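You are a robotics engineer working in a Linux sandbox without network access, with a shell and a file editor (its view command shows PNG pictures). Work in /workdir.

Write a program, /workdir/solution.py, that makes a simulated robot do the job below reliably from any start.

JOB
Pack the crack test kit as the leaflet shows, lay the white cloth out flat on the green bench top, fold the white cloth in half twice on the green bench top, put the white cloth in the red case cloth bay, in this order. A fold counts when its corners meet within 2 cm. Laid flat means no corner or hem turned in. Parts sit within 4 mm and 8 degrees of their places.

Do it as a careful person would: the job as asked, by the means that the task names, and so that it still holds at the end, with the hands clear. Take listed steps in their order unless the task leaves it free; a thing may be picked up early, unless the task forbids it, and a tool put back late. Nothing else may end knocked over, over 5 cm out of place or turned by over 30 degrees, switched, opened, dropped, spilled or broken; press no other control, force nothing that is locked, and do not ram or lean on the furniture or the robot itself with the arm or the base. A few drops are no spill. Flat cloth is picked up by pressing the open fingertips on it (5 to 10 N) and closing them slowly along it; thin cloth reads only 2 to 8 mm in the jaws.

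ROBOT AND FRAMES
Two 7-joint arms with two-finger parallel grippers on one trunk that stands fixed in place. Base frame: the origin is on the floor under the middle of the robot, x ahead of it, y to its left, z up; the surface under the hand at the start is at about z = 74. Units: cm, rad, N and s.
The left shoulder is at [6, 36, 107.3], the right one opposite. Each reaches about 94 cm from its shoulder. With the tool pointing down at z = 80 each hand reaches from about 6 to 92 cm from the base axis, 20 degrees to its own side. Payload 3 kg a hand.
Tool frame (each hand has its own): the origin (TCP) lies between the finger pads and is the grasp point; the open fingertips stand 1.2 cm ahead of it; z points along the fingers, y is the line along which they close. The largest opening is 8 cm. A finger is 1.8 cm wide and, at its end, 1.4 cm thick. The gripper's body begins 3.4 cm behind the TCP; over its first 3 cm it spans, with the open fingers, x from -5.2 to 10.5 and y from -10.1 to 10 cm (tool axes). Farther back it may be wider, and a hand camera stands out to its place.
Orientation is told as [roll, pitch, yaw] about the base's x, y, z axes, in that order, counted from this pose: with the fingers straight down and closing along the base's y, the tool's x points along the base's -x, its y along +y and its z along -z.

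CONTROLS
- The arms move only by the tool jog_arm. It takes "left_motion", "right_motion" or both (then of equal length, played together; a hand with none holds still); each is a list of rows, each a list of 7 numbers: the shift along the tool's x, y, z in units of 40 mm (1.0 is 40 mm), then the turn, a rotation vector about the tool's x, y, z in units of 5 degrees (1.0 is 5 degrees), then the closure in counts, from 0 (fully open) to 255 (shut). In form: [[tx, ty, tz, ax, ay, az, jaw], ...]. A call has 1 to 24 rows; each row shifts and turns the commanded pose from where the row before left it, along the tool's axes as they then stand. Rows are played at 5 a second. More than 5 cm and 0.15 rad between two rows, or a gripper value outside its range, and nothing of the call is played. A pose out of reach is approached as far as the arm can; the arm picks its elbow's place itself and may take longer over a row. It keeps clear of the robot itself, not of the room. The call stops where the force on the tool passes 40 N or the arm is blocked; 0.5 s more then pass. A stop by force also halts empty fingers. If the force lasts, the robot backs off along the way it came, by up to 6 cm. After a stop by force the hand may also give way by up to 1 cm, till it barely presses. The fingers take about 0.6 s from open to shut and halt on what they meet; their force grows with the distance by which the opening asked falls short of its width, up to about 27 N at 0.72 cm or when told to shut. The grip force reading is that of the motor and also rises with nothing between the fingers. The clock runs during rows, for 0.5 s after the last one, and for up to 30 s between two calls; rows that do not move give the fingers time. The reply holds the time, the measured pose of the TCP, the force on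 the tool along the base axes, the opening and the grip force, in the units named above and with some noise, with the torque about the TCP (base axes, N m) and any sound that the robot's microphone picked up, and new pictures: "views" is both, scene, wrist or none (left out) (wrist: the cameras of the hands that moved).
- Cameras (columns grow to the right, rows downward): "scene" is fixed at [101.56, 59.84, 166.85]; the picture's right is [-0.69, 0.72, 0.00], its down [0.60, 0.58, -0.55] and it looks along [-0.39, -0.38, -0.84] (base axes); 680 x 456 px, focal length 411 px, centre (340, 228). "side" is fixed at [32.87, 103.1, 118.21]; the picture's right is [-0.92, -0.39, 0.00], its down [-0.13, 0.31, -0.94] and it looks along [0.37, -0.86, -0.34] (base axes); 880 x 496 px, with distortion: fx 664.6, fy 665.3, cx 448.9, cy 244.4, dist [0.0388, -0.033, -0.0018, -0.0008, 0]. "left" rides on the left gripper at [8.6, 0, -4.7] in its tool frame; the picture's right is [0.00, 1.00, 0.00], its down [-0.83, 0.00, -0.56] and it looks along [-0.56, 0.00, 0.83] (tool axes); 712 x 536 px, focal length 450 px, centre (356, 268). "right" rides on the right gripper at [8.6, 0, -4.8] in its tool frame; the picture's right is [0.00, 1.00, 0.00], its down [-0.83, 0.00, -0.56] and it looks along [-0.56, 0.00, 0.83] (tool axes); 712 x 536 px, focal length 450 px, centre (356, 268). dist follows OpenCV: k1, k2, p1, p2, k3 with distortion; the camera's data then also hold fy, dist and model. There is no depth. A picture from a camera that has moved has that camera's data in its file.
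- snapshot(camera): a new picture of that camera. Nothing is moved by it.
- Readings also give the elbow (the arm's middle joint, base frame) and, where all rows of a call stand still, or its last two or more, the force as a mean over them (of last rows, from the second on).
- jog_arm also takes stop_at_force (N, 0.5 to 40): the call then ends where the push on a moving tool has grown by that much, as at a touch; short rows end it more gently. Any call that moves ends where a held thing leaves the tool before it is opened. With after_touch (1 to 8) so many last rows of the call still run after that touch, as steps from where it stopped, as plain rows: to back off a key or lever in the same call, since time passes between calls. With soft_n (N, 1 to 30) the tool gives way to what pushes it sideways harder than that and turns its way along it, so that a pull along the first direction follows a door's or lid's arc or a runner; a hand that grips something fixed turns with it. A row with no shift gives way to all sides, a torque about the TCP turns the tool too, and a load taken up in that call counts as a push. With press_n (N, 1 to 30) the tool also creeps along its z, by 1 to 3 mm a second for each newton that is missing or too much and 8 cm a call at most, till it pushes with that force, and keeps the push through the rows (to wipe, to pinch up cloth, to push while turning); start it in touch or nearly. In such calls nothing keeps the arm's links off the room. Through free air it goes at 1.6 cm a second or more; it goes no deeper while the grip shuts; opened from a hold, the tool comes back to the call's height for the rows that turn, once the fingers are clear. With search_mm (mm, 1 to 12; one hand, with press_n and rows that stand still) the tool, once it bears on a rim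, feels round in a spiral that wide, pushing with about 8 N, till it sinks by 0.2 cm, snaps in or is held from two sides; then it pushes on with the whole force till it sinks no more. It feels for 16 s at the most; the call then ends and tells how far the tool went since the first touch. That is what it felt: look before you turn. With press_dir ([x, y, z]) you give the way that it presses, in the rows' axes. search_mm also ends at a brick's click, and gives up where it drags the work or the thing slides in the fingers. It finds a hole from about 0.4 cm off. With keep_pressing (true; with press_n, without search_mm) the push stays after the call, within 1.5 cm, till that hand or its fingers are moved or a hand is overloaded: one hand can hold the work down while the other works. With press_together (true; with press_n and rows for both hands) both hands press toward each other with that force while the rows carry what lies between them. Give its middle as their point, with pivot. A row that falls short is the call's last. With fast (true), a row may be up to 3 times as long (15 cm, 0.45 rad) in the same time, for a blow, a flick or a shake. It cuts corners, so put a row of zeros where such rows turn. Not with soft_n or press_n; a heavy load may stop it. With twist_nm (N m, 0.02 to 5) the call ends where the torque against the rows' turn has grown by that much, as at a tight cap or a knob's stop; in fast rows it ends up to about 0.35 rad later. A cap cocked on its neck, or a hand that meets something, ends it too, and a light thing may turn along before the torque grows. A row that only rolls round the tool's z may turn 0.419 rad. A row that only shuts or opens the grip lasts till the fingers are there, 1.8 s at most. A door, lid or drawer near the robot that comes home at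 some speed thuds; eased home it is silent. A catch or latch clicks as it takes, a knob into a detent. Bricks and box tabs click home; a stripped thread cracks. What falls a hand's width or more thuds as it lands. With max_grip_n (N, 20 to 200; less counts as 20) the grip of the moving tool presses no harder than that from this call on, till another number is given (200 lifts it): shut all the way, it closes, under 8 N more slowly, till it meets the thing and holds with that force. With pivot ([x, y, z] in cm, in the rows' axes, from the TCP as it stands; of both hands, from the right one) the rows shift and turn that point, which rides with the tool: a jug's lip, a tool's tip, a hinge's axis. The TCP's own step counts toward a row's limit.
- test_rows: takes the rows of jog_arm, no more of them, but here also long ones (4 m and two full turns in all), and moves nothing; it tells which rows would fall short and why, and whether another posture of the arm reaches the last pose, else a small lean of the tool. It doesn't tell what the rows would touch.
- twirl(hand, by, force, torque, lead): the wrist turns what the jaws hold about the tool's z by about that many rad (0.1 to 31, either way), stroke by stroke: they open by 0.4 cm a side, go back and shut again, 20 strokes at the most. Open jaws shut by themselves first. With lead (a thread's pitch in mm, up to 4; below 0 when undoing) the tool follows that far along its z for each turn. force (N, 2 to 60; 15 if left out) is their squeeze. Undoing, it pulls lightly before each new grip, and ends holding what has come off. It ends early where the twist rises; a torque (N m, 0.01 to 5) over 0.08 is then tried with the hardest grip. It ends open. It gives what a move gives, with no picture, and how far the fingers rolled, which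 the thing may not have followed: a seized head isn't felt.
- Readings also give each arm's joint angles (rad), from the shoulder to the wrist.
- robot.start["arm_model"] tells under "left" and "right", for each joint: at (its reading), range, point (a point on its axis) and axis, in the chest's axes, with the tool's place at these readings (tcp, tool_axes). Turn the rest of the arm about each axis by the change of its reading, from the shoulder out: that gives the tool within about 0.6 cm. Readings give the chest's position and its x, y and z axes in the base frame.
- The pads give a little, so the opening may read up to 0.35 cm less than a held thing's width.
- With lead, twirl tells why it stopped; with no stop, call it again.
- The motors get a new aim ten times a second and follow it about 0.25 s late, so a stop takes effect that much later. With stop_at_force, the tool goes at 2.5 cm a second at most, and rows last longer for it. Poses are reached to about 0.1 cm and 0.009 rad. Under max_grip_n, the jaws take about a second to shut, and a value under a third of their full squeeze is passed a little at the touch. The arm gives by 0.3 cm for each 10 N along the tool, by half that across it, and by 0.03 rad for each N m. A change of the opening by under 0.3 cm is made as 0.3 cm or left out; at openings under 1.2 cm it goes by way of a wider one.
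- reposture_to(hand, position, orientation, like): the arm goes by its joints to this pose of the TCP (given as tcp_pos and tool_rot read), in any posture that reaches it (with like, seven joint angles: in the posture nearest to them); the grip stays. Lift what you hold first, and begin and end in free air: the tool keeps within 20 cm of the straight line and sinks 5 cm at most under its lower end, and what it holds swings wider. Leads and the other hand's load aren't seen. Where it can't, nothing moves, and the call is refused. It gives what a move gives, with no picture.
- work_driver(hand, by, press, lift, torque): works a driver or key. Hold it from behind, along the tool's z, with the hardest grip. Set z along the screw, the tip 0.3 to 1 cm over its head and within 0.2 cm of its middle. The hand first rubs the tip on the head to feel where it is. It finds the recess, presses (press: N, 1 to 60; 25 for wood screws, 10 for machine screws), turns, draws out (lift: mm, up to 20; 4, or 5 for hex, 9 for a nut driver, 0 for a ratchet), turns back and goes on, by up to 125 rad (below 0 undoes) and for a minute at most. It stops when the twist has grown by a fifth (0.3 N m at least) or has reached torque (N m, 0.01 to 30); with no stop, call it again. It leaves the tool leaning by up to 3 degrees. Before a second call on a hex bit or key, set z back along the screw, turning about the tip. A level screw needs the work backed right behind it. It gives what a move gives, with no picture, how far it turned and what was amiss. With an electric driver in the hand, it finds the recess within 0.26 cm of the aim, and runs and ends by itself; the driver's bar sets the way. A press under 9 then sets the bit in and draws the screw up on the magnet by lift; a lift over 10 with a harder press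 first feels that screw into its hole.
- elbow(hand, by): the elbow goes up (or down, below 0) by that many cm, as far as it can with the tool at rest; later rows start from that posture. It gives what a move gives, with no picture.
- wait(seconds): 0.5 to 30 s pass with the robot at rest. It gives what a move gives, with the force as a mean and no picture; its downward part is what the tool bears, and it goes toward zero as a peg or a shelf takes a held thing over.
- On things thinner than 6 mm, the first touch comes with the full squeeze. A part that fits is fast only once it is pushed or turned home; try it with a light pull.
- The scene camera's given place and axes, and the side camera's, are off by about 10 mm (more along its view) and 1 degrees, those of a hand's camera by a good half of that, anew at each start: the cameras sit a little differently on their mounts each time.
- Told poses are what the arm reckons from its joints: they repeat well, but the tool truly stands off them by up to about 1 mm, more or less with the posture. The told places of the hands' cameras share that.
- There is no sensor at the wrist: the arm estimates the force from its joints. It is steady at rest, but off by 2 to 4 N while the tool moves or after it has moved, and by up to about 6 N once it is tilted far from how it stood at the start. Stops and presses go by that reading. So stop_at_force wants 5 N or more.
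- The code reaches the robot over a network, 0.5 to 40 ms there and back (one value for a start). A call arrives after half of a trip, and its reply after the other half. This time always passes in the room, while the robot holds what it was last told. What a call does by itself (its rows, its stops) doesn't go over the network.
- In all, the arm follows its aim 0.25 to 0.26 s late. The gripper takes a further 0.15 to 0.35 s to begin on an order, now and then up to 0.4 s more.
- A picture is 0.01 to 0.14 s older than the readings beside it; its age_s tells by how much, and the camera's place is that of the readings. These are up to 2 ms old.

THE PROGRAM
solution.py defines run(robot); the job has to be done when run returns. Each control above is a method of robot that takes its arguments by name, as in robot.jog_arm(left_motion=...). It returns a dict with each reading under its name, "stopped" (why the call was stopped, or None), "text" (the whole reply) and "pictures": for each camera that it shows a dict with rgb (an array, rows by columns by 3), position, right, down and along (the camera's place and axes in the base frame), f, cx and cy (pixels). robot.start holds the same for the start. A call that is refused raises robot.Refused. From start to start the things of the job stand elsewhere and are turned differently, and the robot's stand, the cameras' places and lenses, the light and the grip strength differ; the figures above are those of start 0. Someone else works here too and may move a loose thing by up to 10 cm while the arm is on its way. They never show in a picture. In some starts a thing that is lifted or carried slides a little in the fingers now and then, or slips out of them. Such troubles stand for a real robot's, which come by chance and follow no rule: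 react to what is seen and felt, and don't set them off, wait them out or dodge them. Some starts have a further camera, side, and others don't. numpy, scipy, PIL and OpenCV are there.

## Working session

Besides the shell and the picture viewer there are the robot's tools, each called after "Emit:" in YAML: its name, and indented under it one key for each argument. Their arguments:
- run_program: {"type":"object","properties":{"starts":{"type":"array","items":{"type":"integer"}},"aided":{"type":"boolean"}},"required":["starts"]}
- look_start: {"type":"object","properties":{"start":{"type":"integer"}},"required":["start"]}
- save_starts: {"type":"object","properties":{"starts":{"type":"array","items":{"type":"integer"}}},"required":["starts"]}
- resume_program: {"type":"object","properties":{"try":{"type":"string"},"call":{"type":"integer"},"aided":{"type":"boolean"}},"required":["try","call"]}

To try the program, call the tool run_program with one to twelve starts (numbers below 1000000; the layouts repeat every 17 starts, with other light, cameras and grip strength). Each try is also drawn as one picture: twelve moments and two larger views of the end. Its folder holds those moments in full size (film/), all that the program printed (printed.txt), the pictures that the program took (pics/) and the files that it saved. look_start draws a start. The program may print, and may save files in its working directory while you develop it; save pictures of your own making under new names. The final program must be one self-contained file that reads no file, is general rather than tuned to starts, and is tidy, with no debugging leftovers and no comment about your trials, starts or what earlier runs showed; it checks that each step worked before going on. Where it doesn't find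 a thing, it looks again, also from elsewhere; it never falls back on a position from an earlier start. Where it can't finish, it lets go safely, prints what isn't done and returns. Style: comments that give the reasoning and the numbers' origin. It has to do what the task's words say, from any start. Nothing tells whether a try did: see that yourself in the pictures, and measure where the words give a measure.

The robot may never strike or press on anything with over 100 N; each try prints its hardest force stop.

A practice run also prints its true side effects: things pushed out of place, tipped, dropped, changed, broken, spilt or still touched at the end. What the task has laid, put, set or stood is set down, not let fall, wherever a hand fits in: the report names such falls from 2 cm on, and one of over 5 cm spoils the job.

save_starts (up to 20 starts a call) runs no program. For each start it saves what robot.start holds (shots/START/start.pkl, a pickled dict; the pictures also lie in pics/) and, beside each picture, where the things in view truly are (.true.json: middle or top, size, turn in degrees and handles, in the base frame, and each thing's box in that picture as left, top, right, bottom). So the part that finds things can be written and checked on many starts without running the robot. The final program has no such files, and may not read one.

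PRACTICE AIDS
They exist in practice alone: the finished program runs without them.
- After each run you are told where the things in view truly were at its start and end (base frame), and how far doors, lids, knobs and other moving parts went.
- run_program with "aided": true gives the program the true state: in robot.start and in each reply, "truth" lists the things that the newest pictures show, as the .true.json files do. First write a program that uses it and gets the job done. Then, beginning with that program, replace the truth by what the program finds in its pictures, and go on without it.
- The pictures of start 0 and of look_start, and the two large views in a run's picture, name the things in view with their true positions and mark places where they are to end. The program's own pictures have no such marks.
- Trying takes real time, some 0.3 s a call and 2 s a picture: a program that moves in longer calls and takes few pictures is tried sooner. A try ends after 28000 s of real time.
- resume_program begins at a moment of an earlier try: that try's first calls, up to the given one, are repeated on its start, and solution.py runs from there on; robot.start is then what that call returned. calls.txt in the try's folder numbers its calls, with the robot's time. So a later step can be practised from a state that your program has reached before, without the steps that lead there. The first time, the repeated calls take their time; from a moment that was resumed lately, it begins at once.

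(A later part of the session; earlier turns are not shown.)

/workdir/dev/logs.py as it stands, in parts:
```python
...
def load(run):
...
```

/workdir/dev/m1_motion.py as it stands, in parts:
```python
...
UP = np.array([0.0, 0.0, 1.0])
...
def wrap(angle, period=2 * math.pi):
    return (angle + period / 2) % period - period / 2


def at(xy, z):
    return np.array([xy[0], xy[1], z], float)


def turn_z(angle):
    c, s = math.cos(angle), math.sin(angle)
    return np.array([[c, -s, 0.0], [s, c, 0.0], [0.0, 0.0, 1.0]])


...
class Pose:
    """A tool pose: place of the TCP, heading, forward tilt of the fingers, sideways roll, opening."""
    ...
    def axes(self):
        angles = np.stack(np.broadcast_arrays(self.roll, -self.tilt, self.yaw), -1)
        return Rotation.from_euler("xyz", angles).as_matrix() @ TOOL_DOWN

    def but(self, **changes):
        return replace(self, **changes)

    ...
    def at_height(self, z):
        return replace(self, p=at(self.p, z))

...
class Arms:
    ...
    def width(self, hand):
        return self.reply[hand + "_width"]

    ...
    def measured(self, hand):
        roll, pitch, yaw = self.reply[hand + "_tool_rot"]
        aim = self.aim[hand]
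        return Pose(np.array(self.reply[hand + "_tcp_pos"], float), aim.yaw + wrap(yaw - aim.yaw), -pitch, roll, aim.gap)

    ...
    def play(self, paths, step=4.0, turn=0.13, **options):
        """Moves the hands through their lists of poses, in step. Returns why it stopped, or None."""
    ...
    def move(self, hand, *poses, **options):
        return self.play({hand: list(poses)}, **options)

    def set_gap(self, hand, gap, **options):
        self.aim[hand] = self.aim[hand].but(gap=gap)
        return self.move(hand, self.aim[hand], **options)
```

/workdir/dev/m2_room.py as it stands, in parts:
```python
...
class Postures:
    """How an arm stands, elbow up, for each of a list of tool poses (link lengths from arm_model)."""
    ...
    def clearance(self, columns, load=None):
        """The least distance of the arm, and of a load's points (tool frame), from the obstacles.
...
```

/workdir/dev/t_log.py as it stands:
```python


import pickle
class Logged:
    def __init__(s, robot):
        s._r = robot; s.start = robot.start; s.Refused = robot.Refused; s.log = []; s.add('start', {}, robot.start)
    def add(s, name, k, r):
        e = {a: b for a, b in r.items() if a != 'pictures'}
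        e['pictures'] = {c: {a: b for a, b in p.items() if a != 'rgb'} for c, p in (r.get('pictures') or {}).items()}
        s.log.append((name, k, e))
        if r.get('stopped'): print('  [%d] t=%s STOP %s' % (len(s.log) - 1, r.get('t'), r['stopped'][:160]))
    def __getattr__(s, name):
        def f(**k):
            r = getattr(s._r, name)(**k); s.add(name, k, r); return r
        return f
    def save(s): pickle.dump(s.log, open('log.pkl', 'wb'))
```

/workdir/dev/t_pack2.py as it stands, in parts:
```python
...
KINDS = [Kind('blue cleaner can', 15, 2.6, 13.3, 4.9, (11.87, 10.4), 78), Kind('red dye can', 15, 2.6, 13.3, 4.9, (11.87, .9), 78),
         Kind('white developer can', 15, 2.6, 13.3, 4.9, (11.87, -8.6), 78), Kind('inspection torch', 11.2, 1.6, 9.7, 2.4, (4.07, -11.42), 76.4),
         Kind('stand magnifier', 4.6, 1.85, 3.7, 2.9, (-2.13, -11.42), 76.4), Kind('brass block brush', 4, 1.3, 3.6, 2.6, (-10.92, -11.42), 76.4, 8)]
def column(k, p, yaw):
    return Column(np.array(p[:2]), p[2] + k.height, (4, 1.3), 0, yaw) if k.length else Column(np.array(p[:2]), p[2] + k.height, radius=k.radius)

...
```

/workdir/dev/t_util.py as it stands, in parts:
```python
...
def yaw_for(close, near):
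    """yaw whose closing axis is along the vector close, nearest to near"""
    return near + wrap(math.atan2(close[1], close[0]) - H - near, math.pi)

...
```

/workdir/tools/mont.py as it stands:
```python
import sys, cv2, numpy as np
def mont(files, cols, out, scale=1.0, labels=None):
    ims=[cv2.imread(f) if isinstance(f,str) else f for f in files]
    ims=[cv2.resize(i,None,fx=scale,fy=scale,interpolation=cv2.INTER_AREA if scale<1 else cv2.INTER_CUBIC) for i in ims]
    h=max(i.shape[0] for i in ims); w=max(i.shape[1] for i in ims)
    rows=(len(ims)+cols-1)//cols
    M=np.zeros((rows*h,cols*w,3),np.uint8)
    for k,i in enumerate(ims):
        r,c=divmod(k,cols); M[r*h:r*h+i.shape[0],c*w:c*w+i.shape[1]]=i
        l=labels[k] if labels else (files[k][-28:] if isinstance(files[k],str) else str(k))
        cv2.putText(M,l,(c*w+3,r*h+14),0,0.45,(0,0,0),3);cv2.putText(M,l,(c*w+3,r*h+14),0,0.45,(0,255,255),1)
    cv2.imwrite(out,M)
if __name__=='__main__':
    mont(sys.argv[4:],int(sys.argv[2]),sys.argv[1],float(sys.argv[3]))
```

View /workdir/view/a.png

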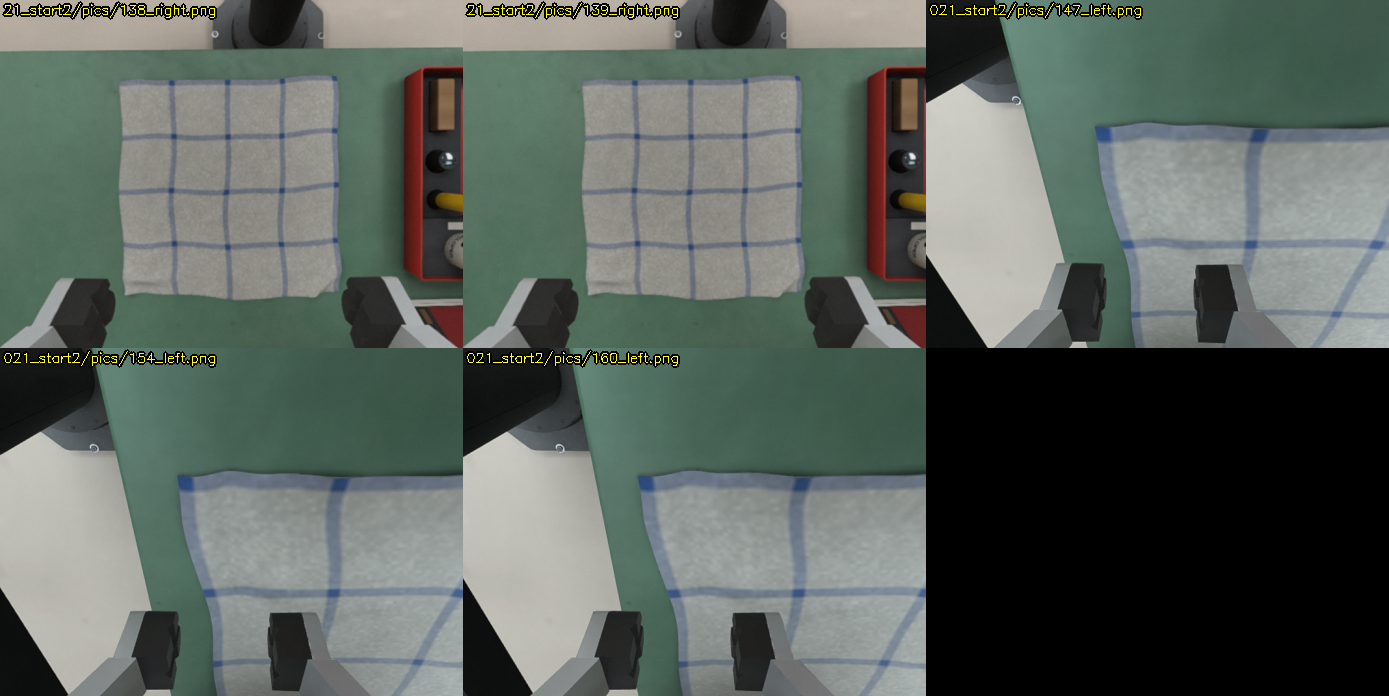

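```bash
cd /workdir && python - <<'E'
import pickle,glob
for r in ['014','015','016','017','018','020','021']:
    L=pickle.load(open(f'runs/{r}_start2/log.pkl','rb'))
    for i,(n,k,e) in enumerate(L):
        if 'press_n' in k:
            for h in ('left','right'):
                if h+'_motion' in k and k[h+'_motion'][-1][6]>250:
                    print(r,h[0],'before',L[i-1][2][h+'_tool_rot'][:2],'after',e[h+'_tool_rot'],'z',e[h+'_tcp_pos'][2],'F',e.get(h+'_mean force'),'w',e[h+'_width'],e[h+'_grip_force'],'dt %.1f'%(e['t']-L[i-1][2]['t']))
E
python tools/mont.py view/a.png 2 1.2 runs/016_start2/pics/158_left.png runs/014_start2/pics/122_right.png
```

```text
014 r before [-0.002, 0.003] after [-0.004, -0.002, 1.864] z 75.42 F [-0.72, -1.5, 6.56] w 0.55 1.7 dt 7.4
014 l before [-0.005, -0.004] after [0.0, 0.0, -0.789] z 75.32 F [-0.33, -0.6, 5.88] w 0.23 19.5 dt 3.5
015 r before [-0.001, 0.007] after [0.003, 0.0, 0.004] z 75.43 F [-0.73, -0.32, 6.28] w 0.17 17.3 dt 2.9
015 l before [-0.002, -0.199] after [0.0, -0.208, -0.004] z 75.51 F [0.37, 0.41, 5.77] w 0.27 8.1 dt 3.1
016 r before [0.001, 0.0] after [0.004, 0.005, 1.566] z 75.42 F [-1.42, -0.55, 5.73] w 0.21 19.4 dt 2.7
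016 l before [0.003, 0.001] after [0.009, -0.005, -1.571] z 75.36 F [-0.19, -1.05, 6.43] w 0.21 9.8 dt 7.1
017 r before [0.002, 0.003] after [-0.003, 0.003, 1.569] z 75.43 F [-1.34, -0.53, 6.61] w 0.17 18.8 dt 3.1
017 l before [0.002, -0.007] after [0.007, -0.007, -1.569] z 75.35 F [-0.42, -0.42, 5.5] w 0.0 15.4 dt 3.1
018 l before [0.002, -0.003] after [0.002, -0.003, -1.569] z 75.34 F [-1.31, -0.69, 6.46] w 0.67 2.1 dt 7.5
018 r before [0.006, 0.002] after [0.002, -0.002, 1.572] z 75.42 F [-1.73, -0.42, 6.44] w 0.93 19.0 dt 7.5
018 l before [0.0, -0.002] after [0.007, -0.009, -1.567] z 75.36 F [-0.67, -0.82, 6.35] w 0.23 20.2 dt 3.7
018 r before [0.006, -0.002] after [0.006, 0.0, 1.573] z 75.43 F [-0.88, -0.22, 6.13] w 0.25 19.3 dt 3.7
020 l before [0.002, -0.003] after [0.005, -0.004, -2.487] z 75.39 F [-0.18, -0.81, 9.66] w 0.61 2.5 dt 8.9
020 r before [0.0, 0.002] after [0.0, -0.002, 0.649] z 75.45 F [0.53, -1.55, 9.41] w 0.68 4.9 dt 8.9
020 l before [0.0, -0.004] after [0.005, -0.002, -2.487] z 75.44 F [-0.15, -1.62, 9.61] w 0.57 2.8 dt 8.7
020 l before [-0.005, 0.003] after [0.002, -0.005, -1.565] z 75.52 F [-1.03, -0.06, 7.73] w 0.61 3.0 dt 7.5
021 l before [0.0, 0.0] after [0.007, -0.005, -1.573] z 75.36 F [-1.19, -0.15, 8.39] w 0.0 15.4 dt 4.1
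021 r before [0.002, 0.007] after [-0.002, -0.002, 1.569] z 75.45 F [-1.93, -0.82, 8.42] w 0.93 19.0 dt 4.1
021 l before [0.003, -0.002] after [0.005, -0.005, -1.573] z 75.37 F [0.31, -1.03, 8.41] w 0.0 9.4 dt 7.5
021 l before [0.002, -0.003] after [0.002, -0.002, -1.567] z 75.38 F [-0.37, -0.29, 8.3] w 0.0 12.6 dt 3.9
```

View /workdir/view/a.png

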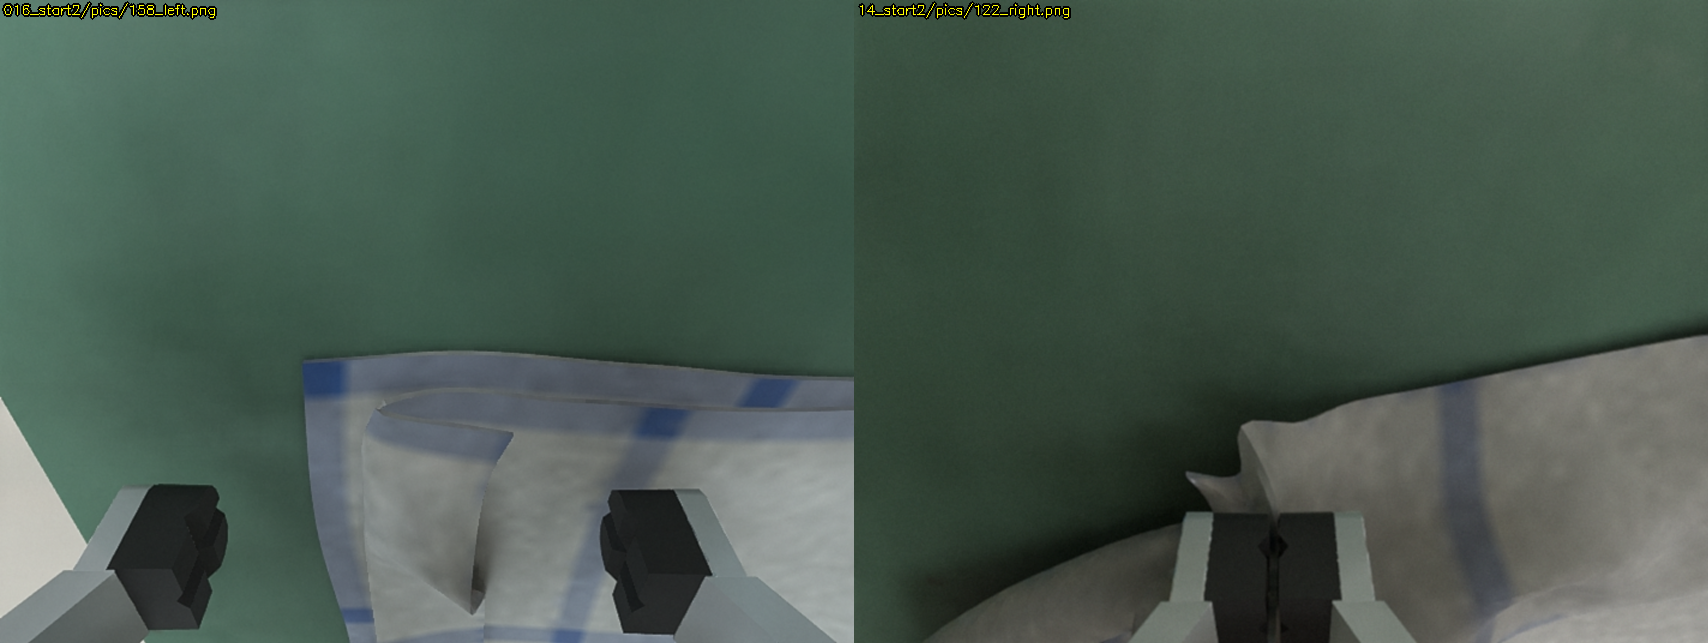

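```bash
cd /workdir && cp dev/t1.py dev/e_xfold.py && cat > dev/t1.py <<'E'

def run(robot):
    A = Arms(robot); h = 'right'
    T = {t['name']: t for t in robot.start['truth']}
    rng = np.random.default_rng(int(robot.start['pictures']['scene']['rgb'][:40].sum()))
    def see(cam):
        for t in robot.snapshot(camera=cam)['truth']: T[t['name']] = t
        return np.array(T['white cloth']['own_corners'])[:, :2]
    c = np.array(T['white cloth']['own_corners'])[:, :2]
    A.play({'left': [Pose(np.array([40., 35, 108]))], h: [Pose(at(c.mean(0) + [8, 0], 104))]})
    cols = [column(k, np.array(T[k.name]['centre']) - UP * k.height / 2, math.radians(T[k.name]['yaw'] + 90)) for k in KINDS if k.name in T]
    th = wrap(math.atan2(*(c[3] - c[1])[::-1]) - math.atan2(28.1, 39.8)); R = turn_z(th)[:2, :2]
    sites = [('D', 3, [0, 0], [-1, 0], [0, -1]), ('C', 2, [0, 0], [-.958, -.288], [-.288, .958]), ('hem', 3, [-11, 0], [0, -1], [0, 0]), ('D2', 3, [0, 0], [0, -1], [-1, 0])]
    out = []
    for name, i, off, e, n in sites:
        e, n = R @ e, R @ n; gap = rng.choice([3, 4.2]); bias = rng.choice([-.012, 0, .012, .024])
        g = Pose(at(c[i] + R @ off + (1 + gap / 2) * e + 1.2 * n, 75.6), yaw_for(e, .7), gap=gap)
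        g = g.but(roll=bias * np.sign(g.axes[:2, 1] @ e)); P = Postures(h, [g])
        if P.spare[0] < 0 or P.clearance(cols)[0] < .7: continue
        A.move(h, g.at_height(98), g.at_height(77.5)); A.move(h, g, step=.7); g = A.aim[h]
        A.move(h, g, g, g, *[g.but(gap=w) for w in np.arange(gap - .5, 1.3, -.5)], *[g.but(gap=0)] * 2, press_n=8); m = A.measured(h)
        A.move(h, A.aim[h].at_height(78), step=1); A.move(h, A.aim[h], A.aim[h]); w, f = A.width(h), A.reply['right_grip_force']
        A.move(h, A.aim[h].at_height(76)); A.set_gap(h, 4); A.move(h, A.aim[h].at_height(98)); c2 = see(h)
        print(name, gap, bias, 'roll %.3f' % (m.roll * np.sign(g.axes[:2, 1] @ e)), 'w', w, f, 'moved %.1f' % ((c2[i] - c[i]) @ e)); c = c2
E
cat dev/m1_motion.py dev/m2_room.py dev/t_log.py dev/t_util.py dev/t_pack2.py dev/t1.py > solution.py
```

```text
(no output)
```

Emit:
run_program:
  starts: [1,2,3,5,6,7,18,20,22,24,27,31]
  aided: true

```text
start 1: the program ran to its end; ended at 65 s after 37 calls; force stops 0; side effects: none; picture: runs/022_start1/film.png
truly, at the start (base frame, cm): blue cleaner can middle [44.2, 1.9, 81.5], turned -177.0 degrees; red dye can middle [59.7, -5.0, 81.5], turned -22.0 degrees; white developer can middle [68.3, -8.5, 81.5], turned -19.0 degrees; inspection torch middle [53.0, -16.0, 79.6], turned 59.0 degrees; stand magnifier middle [66.2, 4.3, 76.3], turned -122.0 degrees; brass block brush middle [40.2, -16.1, 76.0], turned -31.0 degrees; white cloth middle [55.8, -35.0, 74.6], its own corners [[45.0, -31.4, 74.2], [34.5, -45.6, 74.1], [67.9, -41.7, 74.1], [77.8, -23.0, 74.1]], 54% lying open; green bench top top [65.5, -5.0, 74.0], turned -90.0 degrees; red case cloth bay top [50.9, 28.8, 74.4], turned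 -90.0 degrees; red case middle [55.5, 25.0, 76.4], turned -90.0 degrees; test kit leaflet middle [84.6, 33.9, 87.3], turned -90.0 degrees
truly, at the end (base frame, cm): blue cleaner can middle [44.2, 1.9, 81.5], turned -177.0 degrees; red dye can middle [59.7, -5.0, 81.5], turned -22.0 degrees; white developer can middle [68.3, -8.5, 81.5], turned -19.0 degrees; inspection torch middle [53.0, -16.0, 79.6], turned 59.0 degrees; stand magnifier middle [66.2, 4.3, 76.3], turned -122.0 degrees; brass block brush middle [40.2, -16.1, 76.0], turned -31.0 degrees; white cloth middle [57.2, -34.4, 74.6], its own corners [[46.3, -30.0, 74.2], [35.6, -44.7, 74.2], [70.6, -41.6, 74.1], [79.3, -22.9, 74.1]], 55% lying open; green bench top top [65.5, -5.0, 74.0], turned -90.0 degrees; red case cloth bay top [50.9, 28.8, 74.4], turned -90.0 degrees; red case middle [55.5, 25.0, 76.4], turned -90.0 degrees
D 3.0 -0.012 roll -0.014 w 0.0 25.2 moved -1.2
C 4.2 0.012 roll 0.005 w 0.23 32.0 moved -0.7
hem 3.0 0.024 roll 0.021 w 0.0 24.6 moved 0.5
D2 4.2 0.012 roll 0.010 w 0.23 28.0 moved -1.0

start 2: the program ran to its end; ended at 66 s after 37 calls; force stops 0; side effects: none; picture: runs/022_start2/film.png
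truly, at the start (base frame, cm): blue cleaner can middle [62.7, -0.9, 81.5], turned 39.0 degrees; red dye can middle [53.6, 5.8, 81.5], turned -50.0 degrees; white developer can middle [44.2, 0.7, 81.5], turned -156.0 degrees; inspection torch middle [71.4, 9.2, 79.6], turned 99.0 degrees; stand magnifier middle [55.2, -7.4, 76.3], turned -77.0 degrees; brass block brush middle [42.8, -10.8, 76.0], turned -20.0 degrees; white cloth middle [60.1, -25.0, 74.6], its own corners [[48.9, -22.8, 74.2], [40.4, -38.3, 74.1], [73.2, -30.1, 74.1], [80.2, -10.2, 74.1]], 54% lying open; green bench top top [65.5, 0.0, 74.0], turned -90.0 degrees; red case cloth bay top [50.9, 33.8, 74.4], turned -90.0 degrees; red case middle [55.5, 30.0, 76.4], turned -90.0 degrees; test kit leaflet middle [86.1, 32.7, 87.3], turned -89.0 degrees
truly, at the end (base frame, cm): blue cleaner can middle [62.7, -0.9, 81.5], turned 39.0 degrees; red dye can middle [53.6, 5.8, 81.5], turned -50.0 degrees; white developer can middle [44.2, 0.7, 81.5], turned -156.0 degrees; inspection torch middle [71.4, 9.2, 79.6], turned 99.0 degrees; stand magnifier middle [55.2, -7.4, 76.3], turned -77.0 degrees; brass block brush middle [42.8, -10.8, 76.0], turned -20.0 degrees; white cloth middle [61.2, -23.9, 74.6], its own corners [[49.8, -21.2, 74.2], [41.7, -37.3, 74.2], [74.6, -30.2, 74.1], [80.8, -9.0, 74.1]], 55% lying open; green bench top top [65.5, 0.0, 74.0], turned -90.0 degrees; red case cloth bay top [50.9, 33.8, 74.4], turned -90.0 degrees; red case middle [55.5, 30.0, 76.4], turned -90.0 degrees
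D 3.0 -0.012 roll -0.011 w 0.0 14.1 moved -0.9
C 4.2 -0.012 roll -0.014 w 0.27 8.8 moved 0.9
hem 4.2 0.0 roll -0.003 w 0.25 15.9 moved -1.7
D2 3.0 0.024 roll 0.026 w 0.0 14.6 moved 0.3

start 3: the program ran to its end; ended at 54 s after 28 calls; force stops 0; side effects: none; picture: runs/022_start3/film.png
truly, at the start (base frame, cm): blue cleaner can middle [37.2, -11.1, 81.5], turned 73.0 degrees; red dye can middle [57.2, -3.4, 81.5], turned 30.0 degrees; white developer can middle [56.6, -12.1, 81.5], turned -7.0 degrees; inspection torch middle [71.7, -6.1, 79.6], turned 84.0 degrees; stand magnifier middle [49.1, -3.9, 76.3], turned -22.0 degrees; brass block brush middle [43.0, -17.3, 76.0], turned -88.0 degrees; white cloth middle [51.9, -35.9, 74.6], its own corners [[40.6, -33.9, 74.2], [32.3, -49.5, 74.1], [64.8, -41.0, 74.1], [71.9, -21.0, 74.1]], 54% lying open; green bench top top [60.5, -10.0, 74.0], turned -90.0 degrees; red case cloth bay top [45.9, 23.8, 74.4], turned -90.0 degrees; red case middle [50.5, 20.0, 76.4], turned -90.0 degrees; test kit leaflet middle [79.0, 28.4, 87.3], turned -90.0 degrees
truly, at the end (base frame, cm): blue cleaner can middle [37.2, -11.1, 81.5], turned 73.0 degrees; red dye can middle [57.2, -3.4, 81.5], turned 30.0 degrees; white developer can middle [56.6, -12.1, 81.5], turned -7.0 degrees; inspection torch middle [71.7, -6.1, 79.6], turned 84.0 degrees; stand magnifier middle [49.1, -3.9, 76.3], turned -22.0 degrees; brass block brush middle [43.0, -17.3, 76.0], turned -88.0 degrees; white cloth middle [52.5, -35.3, 74.6], its own corners [[41.2, -33.0, 74.2], [33.0, -49.1, 74.2], [66.5, -40.5, 74.1], [72.3, -20.2, 74.1]], 55% lying open; red case cloth bay top [45.9, 23.8, 74.4], turned -90.0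 degrees; red case middle [50.5, 20.0, 76.4], turned -90.0 degrees
D 3.0 0.0 roll -0.006 w 0.0 12.0 moved -0.6
C 3.0 0.012 roll 0.010 w 0.22 26.1 moved -0.5
D2 4.2 -0.012 roll -0.011 w 0.24 25.9 moved -1.0

start 5: the program ran to its end; ended at 58 s after 37 calls; force stops 0; side effects: none; picture: runs/022_start5/film.png
truly, at the start (base frame, cm): blue cleaner can middle [61.9, 8.2, 81.5], turned 164.0 degrees; red dye can middle [66.8, -1.0, 81.5], turned 25.0 degrees; white developer can middle [44.6, 1.7, 81.5], turned 43.0 degrees; inspection torch middle [54.7, 10.8, 79.6], turned -81.0 degrees; stand magnifier middle [38.5, 15.0, 76.3], turned -17.0 degrees; brass block brush middle [46.7, 11.2, 76.0], turned 71.0 degrees; white cloth middle [59.8, -27.9, 74.6], its own corners [[48.9, -24.7, 74.2], [38.7, -38.7, 74.1], [72.0, -34.5, 74.1], [81.5, -15.5, 74.1]], 53% lying open; green bench top top [65.5, 5.0, 74.0], turned -90.0 degrees; red case cloth bay top [50.9, 38.8, 74.4], turned -90.0 degrees; red case middle [55.5, 35.0, 76.4], turned -90.0 degrees; test kit leaflet middle [85.0, 34.4, 87.3], turned -89.0 degrees
truly, at the end (base frame, cm): blue cleaner can middle [61.9, 8.2, 81.5], turned 164.0 degrees; red dye can middle [66.8, -1.0, 81.5], turned 25.0 degrees; white developer can middle [44.6, 1.7, 81.5], turned 43.0 degrees; inspection torch middle [54.7, 10.8, 79.6], turned -81.0 degrees; stand magnifier middle [38.5, 15.0, 76.3], turned -17.0 degrees; brass block brush middle [46.7, 11.2, 76.0], turned 71.0 degrees; white cloth middle [62.0, -26.1, 74.6], its own corners [[50.7, -22.4, 74.2], [41.2, -37.6, 74.2], [75.8, -32.6, 74.1], [82.9, -12.9, 74.1]], 55% lying open; green bench top top [65.5, 5.0, 74.0], turned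 -90.0 degrees; red case cloth bay top [50.9, 38.8, 74.4], turned -90.0 degrees; red case middle [55.5, 35.0, 76.4], turned -90.0 degrees
D 4.2 -0.012 roll -0.014 w 0.24 33.2 moved -1.3
C 4.2 0.0 roll -0.005 w 0.24 37.3 moved -0.8
hem 4.2 0.012 roll 0.007 w 0.22 39.2 moved -1.6
D2 4.2 -0.012 roll -0.009 w 0.24 39.2 moved -1.1

start 6: the program ran to its end; ended at 60 s after 37 calls; force stops 0; side effects: none; picture: runs/022_start6/film.png
truly, at the start (base frame, cm): blue cleaner can middle [54.0, 9.9, 81.5], turned -49.0 degrees; red dye can middle [42.7, 7.0, 81.5], turned -95.0 degrees; white developer can middle [77.5, 7.0, 81.5], turned 131.0 degrees; inspection torch middle [63.5, 9.3, 79.6], turned -114.0 degrees; stand magnifier middle [58.0, 0.5, 76.3], turned 123.0 degrees; brass block brush middle [49.6, -3.9, 76.0], turned -47.0 degrees; white cloth middle [62.0, -27.8, 74.6], its own corners [[50.6, -28.3, 74.2], [45.9, -45.3, 74.1], [75.9, -29.8, 74.1], [78.2, -8.7, 74.1]], 54% lying open; green bench top top [70.5, 5.0, 74.0], turned -90.0 degrees; red case cloth bay top [55.9, 38.8, 74.4], turned -90.0 degrees; red case middle [60.5, 35.0, 76.4], turned -90.0 degrees; test kit leaflet middle [91.6, 41.2, 87.3], turned -92.0 degrees
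truly, at the end (base frame, cm): blue cleaner can middle [54.0, 9.9, 81.5], turned -49.0 degrees; red dye can middle [42.7, 7.0, 81.5], turned -95.0 degrees; white developer can middle [77.5, 7.0, 81.5], turned 131.0 degrees; inspection torch middle [63.5, 9.3, 79.6], turned -114.0 degrees; stand magnifier middle [58.0, 0.5, 76.3], turned 123.0 degrees; brass block brush middle [49.6, -3.9, 76.0], turned -47.0 degrees; white cloth middle [62.5, -26.0, 74.6], its own corners [[50.7, -26.9, 74.2], [47.5, -44.5, 74.2], [77.8, -27.4, 74.1], [77.0, -6.1, 74.1]], 56% lying open; green bench top top [70.5, 5.0, 74.0], turned -90.0 degrees; red case cloth bay top [55.9, 38.8, 74.4], turned -90.0 degrees; red case middle [60.5, 35.0, 76.4], turned -90.0 degrees
D 3.0 0.024 roll 0.016 w 0.0 22.9 moved 0.2
C 3.0 0.012 roll 0.007 w 0.23 32.0 moved -0.5
hem 4.2 -0.012 roll -0.014 w 0.23 24.6 moved -1.9
D2 4.2 0.012 roll 0.012 w 0.25 32.4 moved -1.0

start 7: the program ran to its end; ended at 59 s after 37 calls; force stops 0; side effects: none; picture: runs/022_start7/film.png
truly, at the start (base frame, cm): blue cleaner can middle [54.9, -1.2, 81.5], turned 86.0 degrees; red dye can middle [69.6, -4.2, 81.5], turned 13.0 degrees; white developer can middle [69.9, 4.8, 81.5], turned 13.0 degrees; inspection torch middle [62.4, 0.1, 79.6], turned -160.0 degrees; stand magnifier middle [77.1, -6.0, 76.3], turned -165.0 degrees; brass block brush middle [45.8, 2.7, 76.0], turned -33.0 degrees; white cloth middle [61.4, -36.5, 74.6], its own corners [[50.0, -37.2, 74.2], [45.7, -54.3, 74.1], [75.2, -38.2, 74.1], [77.2, -17.1, 74.1]], 54% lying open; green bench top top [65.5, -5.0, 74.0], turned -90.0 degrees; red case cloth bay top [50.9, 28.8, 74.4], turned -90.0 degrees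; red case middle [55.5, 25.0, 76.4], turned -90.0 degrees; test kit leaflet middle [83.9, 32.5, 87.3], turned -91.0 degrees
truly, at the end (base frame, cm): blue cleaner can middle [54.9, -1.2, 81.5], turned 86.0 degrees; red dye can middle [69.6, -4.2, 81.5], turned 13.0 degrees; white developer can middle [69.9, 4.8, 81.5], turned 13.0 degrees; inspection torch middle [62.4, 0.1, 79.6], turned -160.0 degrees; stand magnifier middle [77.1, -6.0, 76.3], turned -165.0 degrees; brass block brush middle [45.8, 2.7, 76.0], turned -33.0 degrees; white cloth middle [62.5, -35.4, 74.6], its own corners [[50.7, -35.0, 74.2], [46.2, -52.7, 74.2], [77.2, -37.8, 74.1], [78.9, -17.0, 74.2]], 56% lying open; green bench top top [65.5, -5.0, 74.0], turned -90.0 degrees; red case cloth bay top [50.9, 28.8, 74.4], turned -90.0 degrees; red case middle [55.5, 25.0, 76.4], turned -90.0 degrees
D 4.2 0.024 roll 0.023 w 0.24 24.0 moved -1.1
C 4.2 0.024 roll 0.018 w 0.24 27.4 moved 0.1
hem 3.0 0.0 roll -0.000 w 0.0 19.8 moved 0.0
D2 3.0 0.012 roll 0.010 w 0.0 25.2 moved 0.2

start 18: the program ran to its end; ended at 66 s after 37 calls; force stops 0; side effects: none; picture: runs/022_start18/film.png
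truly, at the start (base frame, cm): blue cleaner can middle [44.2, 1.9, 81.5], turned -177.0 degrees; red dye can middle [59.7, -5.0, 81.5], turned -22.0 degrees; white developer can middle [68.3, -8.5, 81.5], turned -19.0 degrees; inspection torch middle [53.0, -16.0, 79.6], turned 59.0 degrees; stand magnifier middle [66.2, 4.3, 76.3], turned -122.0 degrees; brass block brush middle [40.2, -16.1, 76.0], turned -31.0 degrees; white cloth middle [55.8, -35.0, 74.6], its own corners [[45.0, -31.4, 74.2], [34.5, -45.6, 74.1], [67.9, -41.7, 74.1], [77.8, -23.0, 74.1]], 54% lying open; green bench top top [65.5, -5.0, 74.0], turned -90.0 degrees; red case cloth bay top [50.9, 28.8, 74.4], turned -90.0 degrees; red case middle [55.5, 25.0, 76.4], turned -90.0 degrees; test kit leaflet middle [84.6, 33.9, 87.3], turned -90.0 degrees
truly, at the end (base frame, cm): blue cleaner can middle [44.2, 1.9, 81.5], turned -177.0 degrees; red dye can middle [59.7, -5.0, 81.5], turned -22.0 degrees; white developer can middle [68.3, -8.5, 81.5], turned -19.0 degrees; inspection torch middle [53.0, -16.0, 79.6], turned 59.0 degrees; stand magnifier middle [66.2, 4.3, 76.3], turned -122.0 degrees; brass block brush middle [40.2, -16.1, 76.0], turned -31.0 degrees; white cloth middle [57.7, -33.7, 74.6], its own corners [[46.8, -29.5, 74.2], [36.4, -44.4, 74.2], [70.7, -41.2, 74.1], [79.4, -21.7, 74.2]], 55% lying open; green bench top top [65.5, -5.0, 74.0], turned -90.0 degrees; red case cloth bay top [50.9, 28.8, 74.4], turned -90.0 degrees; red case middle [55.5, 25.0, 76.4], turned -90.0 degrees
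D 4.2 0.024 roll 0.017 w 0.24 27.3 moved -1.2
C 3.0 -0.012 roll -0.012 w 0.22 29.8 moved -0.1
hem 4.2 0.024 roll 0.023 w 0.22 29.0 moved -1.6
D2 3.0 0.012 roll 0.011 w 0.0 23.5 moved 0.2

start 20: the program ran to its end; ended at 46 s after 28 calls; force stops 0; side effects: none; picture: runs/022_start20/film.png
truly, at the start (base frame, cm): blue cleaner can middle [37.2, -11.1, 81.5], turned 73.0 degrees; red dye can middle [57.2, -3.4, 81.5], turned 30.0 degrees; white developer can middle [56.6, -12.1, 81.5], turned -7.0 degrees; inspection torch middle [71.7, -6.1, 79.6], turned 84.0 degrees; stand magnifier middle [49.1, -3.9, 76.3], turned -22.0 degrees; brass block brush middle [43.0, -17.3, 76.0], turned -88.0 degrees; white cloth middle [51.9, -35.9, 74.6], its own corners [[40.6, -33.9, 74.2], [32.3, -49.5, 74.1], [64.8, -41.0, 74.1], [71.9, -21.0, 74.1]], 54% lying open; red case cloth bay top [45.9, 23.8, 74.4], turned -90.0 degrees; red case middle [50.5, 20.0, 76.4], turned -90.0 degrees; test kit leaflet middle [79.0, 28.4, 87.3], turned -90.0 degrees
truly, at the end (base frame, cm): blue cleaner can middle [37.2, -11.1, 81.5], turned 73.0 degrees; red dye can middle [57.2, -3.4, 81.5], turned 30.0 degrees; white developer can middle [56.6, -12.1, 81.5], turned -7.0 degrees; inspection torch middle [71.7, -6.1, 79.6], turned 84.0 degrees; stand magnifier middle [49.1, -3.9, 76.3], turned -22.0 degrees; brass block brush middle [43.0, -17.3, 76.0], turned -88.0 degrees; white cloth middle [53.1, -35.3, 74.7], its own corners [[41.5, -32.5, 74.2], [33.4, -48.5, 74.2], [66.8, -40.8, 74.1], [72.3, -20.7, 74.1]], 55% lying open; red case cloth bay top [45.9, 23.8, 74.4], turned -90.0 degrees; red case middle [50.5, 20.0, 76.4], turned -90.0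 degrees
D 3.0 0.0 roll -0.002 w 0.77 32.3 moved 0.5
C 4.2 0.012 roll 0.002 w 0.24 27.7 moved -0.2
D2 3.0 0.012 roll 0.009 w 0.17 31.2 moved -0.2

start 22: the program ran to its end; ended at 56 s after 37 calls; force stops 0; side effects: none; picture: runs/022_start22/film.png
truly, at the start (base frame, cm): blue cleaner can middle [61.9, 8.2, 81.5], turned 164.0 degrees; red dye can middle [66.8, -1.0, 81.5], turned 25.0 degrees; white developer can middle [44.6, 1.7, 81.5], turned 43.0 degrees; inspection torch middle [54.7, 10.8, 79.6], turned -81.0 degrees; stand magnifier middle [38.5, 15.0, 76.3], turned -17.0 degrees; brass block brush middle [46.7, 11.2, 76.0], turned 71.0 degrees; white cloth middle [59.8, -27.9, 74.6], its own corners [[48.9, -24.7, 74.2], [38.7, -38.7, 74.1], [72.0, -34.5, 74.1], [81.5, -15.5, 74.1]], 53% lying open; green bench top top [65.5, 5.0, 74.0], turned -90.0 degrees; red case cloth bay top [50.9, 38.8, 74.4], turned -90.0 degrees; red case middle [55.5, 35.0, 76.4], turned -90.0 degrees; test kit leaflet middle [85.0, 34.4, 87.3], turned -89.0 degrees
truly, at the end (base frame, cm): blue cleaner can middle [61.9, 8.2, 81.5], turned 164.0 degrees; red dye can middle [66.8, -1.0, 81.5], turned 25.0 degrees; white developer can middle [44.6, 1.7, 81.5], turned 43.0 degrees; inspection torch middle [54.7, 10.8, 79.6], turned -81.0 degrees; stand magnifier middle [38.5, 15.0, 76.3], turned -17.0 degrees; brass block brush middle [46.7, 11.2, 76.0], turned 71.0 degrees; white cloth middle [61.0, -27.5, 74.6], its own corners [[50.1, -23.1, 74.2], [39.6, -37.7, 74.1], [73.8, -34.8, 74.1], [83.2, -16.5, 74.2]], 55% lying open; red case cloth bay top [50.9, 38.8, 74.4], turned -90.0 degrees; red case middle [55.5, 35.0, 76.4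], turned -90.0 degrees
D 4.2 -0.012 roll -0.015 w 0.22 35.3 moved -1.4
C 3.0 0.024 roll 0.014 w 0.22 41.1 moved -0.6
hem 3.0 0.012 roll 0.011 w 0.0 28.9 moved 0.2
D2 3.0 0.024 roll 0.019 w 0.0 31.8 moved 0.5

start 24: the program ran to its end; ended at 63 s after 37 calls; force stops 0; side effects: none; picture: runs/022_start24/film.png
truly, at the start (base frame, cm): blue cleaner can middle [54.9, -1.2, 81.5], turned 86.0 degrees; red dye can middle [69.6, -4.2, 81.5], turned 13.0 degrees; white developer can middle [69.9, 4.8, 81.5], turned 13.0 degrees; inspection torch middle [62.4, 0.1, 79.6], turned -160.0 degrees; stand magnifier middle [77.1, -6.0, 76.3], turned -165.0 degrees; brass block brush middle [45.8, 2.7, 76.0], turned -33.0 degrees; white cloth middle [61.4, -36.5, 74.6], its own corners [[50.0, -37.2, 74.2], [45.7, -54.3, 74.1], [75.2, -38.2, 74.1], [77.2, -17.1, 74.1]], 54% lying open; green bench top top [65.5, -5.0, 74.0], turned -90.0 degrees; red case cloth bay top [50.9, 28.8, 74.4], turned -90.0 degrees; red case middle [55.5, 25.0, 76.4], turned -90.0 degrees; test kit leaflet middle [83.9, 32.5, 87.3], turned -91.0 degrees
truly, at the end (base frame, cm): blue cleaner can middle [54.9, -1.2, 81.5], turned 86.0 degrees; red dye can middle [69.6, -4.2, 81.5], turned 13.0 degrees; white developer can middle [69.9, 4.8, 81.5], turned 13.0 degrees; inspection torch middle [62.4, 0.1, 79.6], turned -160.0 degrees; stand magnifier middle [77.1, -6.0, 76.3], turned -165.0 degrees; brass block brush middle [45.8, 2.7, 76.0], turned -33.0 degrees; white cloth middle [63.0, -34.1, 74.6], its own corners [[51.0, -33.7, 74.2], [46.5, -51.4, 74.2], [78.1, -36.5, 74.2], [78.5, -15.0, 74.1]], 56% lying open; green bench top top [65.5, -5.0,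 74.0], turned -90.0 degrees; red case cloth bay top [50.9, 28.8, 74.4], turned -90.0 degrees; red case middle [55.5, 25.0, 76.4], turned -90.0 degrees
D 4.2 0.0 roll -0.002 w 0.24 27.2 moved -1.4
C 4.2 -0.012 roll -0.014 w 0.24 36.5 moved -0.7
hem 3.0 -0.012 roll -0.014 w 0.15 35.5 moved -1.2
D2 4.2 0.0 roll -0.002 w 0.24 33.3 moved -0.6

start 27: the program ran to its end; ended at 62 s after 37 calls; force stops 0; side effects: none; picture: runs/022_start27/film.png
truly, at the start (base frame, cm): blue cleaner can middle [46.1, -1.8, 81.5], turned 44.0 degrees; red dye can middle [36.8, -11.2, 81.5], turned -18.0 degrees; white developer can middle [59.7, 1.7, 81.5], turned 50.0 degrees; inspection torch middle [45.9, 5.9, 79.6], turned 58.0 degrees; stand magnifier middle [54.5, -10.5, 76.3], turned 14.0 degrees; brass block brush middle [35.8, 2.9, 76.0], turned 47.0 degrees; white cloth middle [57.4, -35.6, 74.6], its own corners [[47.4, -29.9, 74.2], [34.4, -41.8, 74.1], [68.0, -44.5, 74.1], [81.2, -28.0, 74.1]], 54% lying open; green bench top top [60.5, -5.0, 74.0], turned -90.0 degrees; red case cloth bay top [45.9, 28.8, 74.4], turned -90.0 degrees; red case middle [50.5, 25.0, 76.4], turned -90.0 degrees; test kit leaflet middle [80.9, 36.3, 87.3], turned -90.0 degrees
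truly, at the end (base frame, cm): blue cleaner can middle [46.1, -1.8, 81.5], turned 44.0 degrees; red dye can middle [36.8, -11.2, 81.5], turned -18.0 degrees; white developer can middle [59.7, 1.7, 81.5], turned 50.0 degrees; inspection torch middle [45.9, 5.9, 79.6], turned 58.0 degrees; stand magnifier middle [54.5, -10.5, 76.3], turned 14.0 degrees; brass block brush middle [35.8, 2.9, 76.0], turned 47.0 degrees; white cloth middle [58.7, -34.6, 74.6], its own corners [[48.4, -29.0, 74.2], [36.1, -42.1, 74.1], [70.9, -43.5, 74.1], [81.4, -25.1, 74.1]], 55% lying open; green bench top top [60.5, -5.0, 74.0], turned -90.0 degrees; red case cloth bay top [45.9, 28.8, 74.4], turned -90.0 degrees; red case middle [50.5, 25.0, 76.4], turned -90.0 degrees
D 4.2 0.024 roll 0.017 w 0.0 24.5 moved 0.3
C 4.2 0.024 roll 0.018 w 0.24 36.3 moved 0.8
hem 4.2 0.012 roll 0.007 w 0.23 35.9 moved -1.8
D2 3.0 0.012 roll 0.012 w 0.2 7.3 moved -1.2

start 31: the program ran to its end; ended at 63 s after 37 calls; force stops 0; side effects: none; picture: runs/022_start31/film.png
truly, at the start (base frame, cm): blue cleaner can middle [47.8, 9.8, 81.5], turned -33.0 degrees; red dye can middle [28.6, -4.8, 81.5], turned 111.0 degrees; white developer can middle [57.6, 8.9, 81.5], turned 161.0 degrees; inspection torch middle [46.4, -5.0, 79.6], turned -57.0 degrees; stand magnifier middle [31.2, 6.5, 76.3], turned 35.0 degrees; brass block brush middle [38.3, 2.7, 76.0], turned -9.0 degrees; white cloth middle [51.3, -22.9, 74.6], its own corners [[40.0, -21.6, 74.2], [32.4, -37.3, 74.1], [64.5, -27.2, 74.1], [70.5, -6.8, 74.1]], 54% lying open; green bench top top [55.5, 5.0, 74.0], turned -90.0 degrees; red case cloth bay top [40.9, 38.8, 74.4], turned -90.0 degrees; test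 kit leaflet middle [74.3, 44.5, 87.3], turned -91.0 degrees; red case middle [45.5, 35.0, 76.4], turned -90.0 degrees
truly, at the end (base frame, cm): blue cleaner can middle [47.8, 9.8, 81.5], turned -33.0 degrees; red dye can middle [28.6, -4.8, 81.5], turned 111.0 degrees; white developer can middle [57.6, 8.9, 81.5], turned 161.0 degrees; inspection torch middle [46.4, -5.0, 79.6], turned -57.0 degrees; stand magnifier middle [31.2, 6.5, 76.3], turned 35.0 degrees; brass block brush middle [38.3, 2.7, 76.0], turned -9.0 degrees; white cloth middle [53.0, -20.9, 74.6], its own corners [[41.4, -19.1, 74.2], [34.3, -35.6, 74.2], [67.3, -25.8, 74.1], [71.5, -4.4, 74.1]], 55% lying open; green bench top top [55.5, 5.0, 74.0], turned -90.0 degrees; red case cloth bay top [40.9, 38.8, 74.4], turned -90.0 degrees; red case middle [45.5, 35.0, 76.4], turned -90.0 degrees; test kit leaflet middle [74.3, 44.5, 87.3], turned -91.0 degrees
D 4.2 0.0 roll -0.005 w 0.25 24.0 moved -1.6
C 4.2 -0.012 roll -0.014 w 0.25 24.2 moved 0.8
hem 4.2 0.024 roll 0.019 w 0.22 24.1 moved -1.4
D2 4.2 -0.012 roll -0.007 w 0.25 23.8 moved -1.0
```

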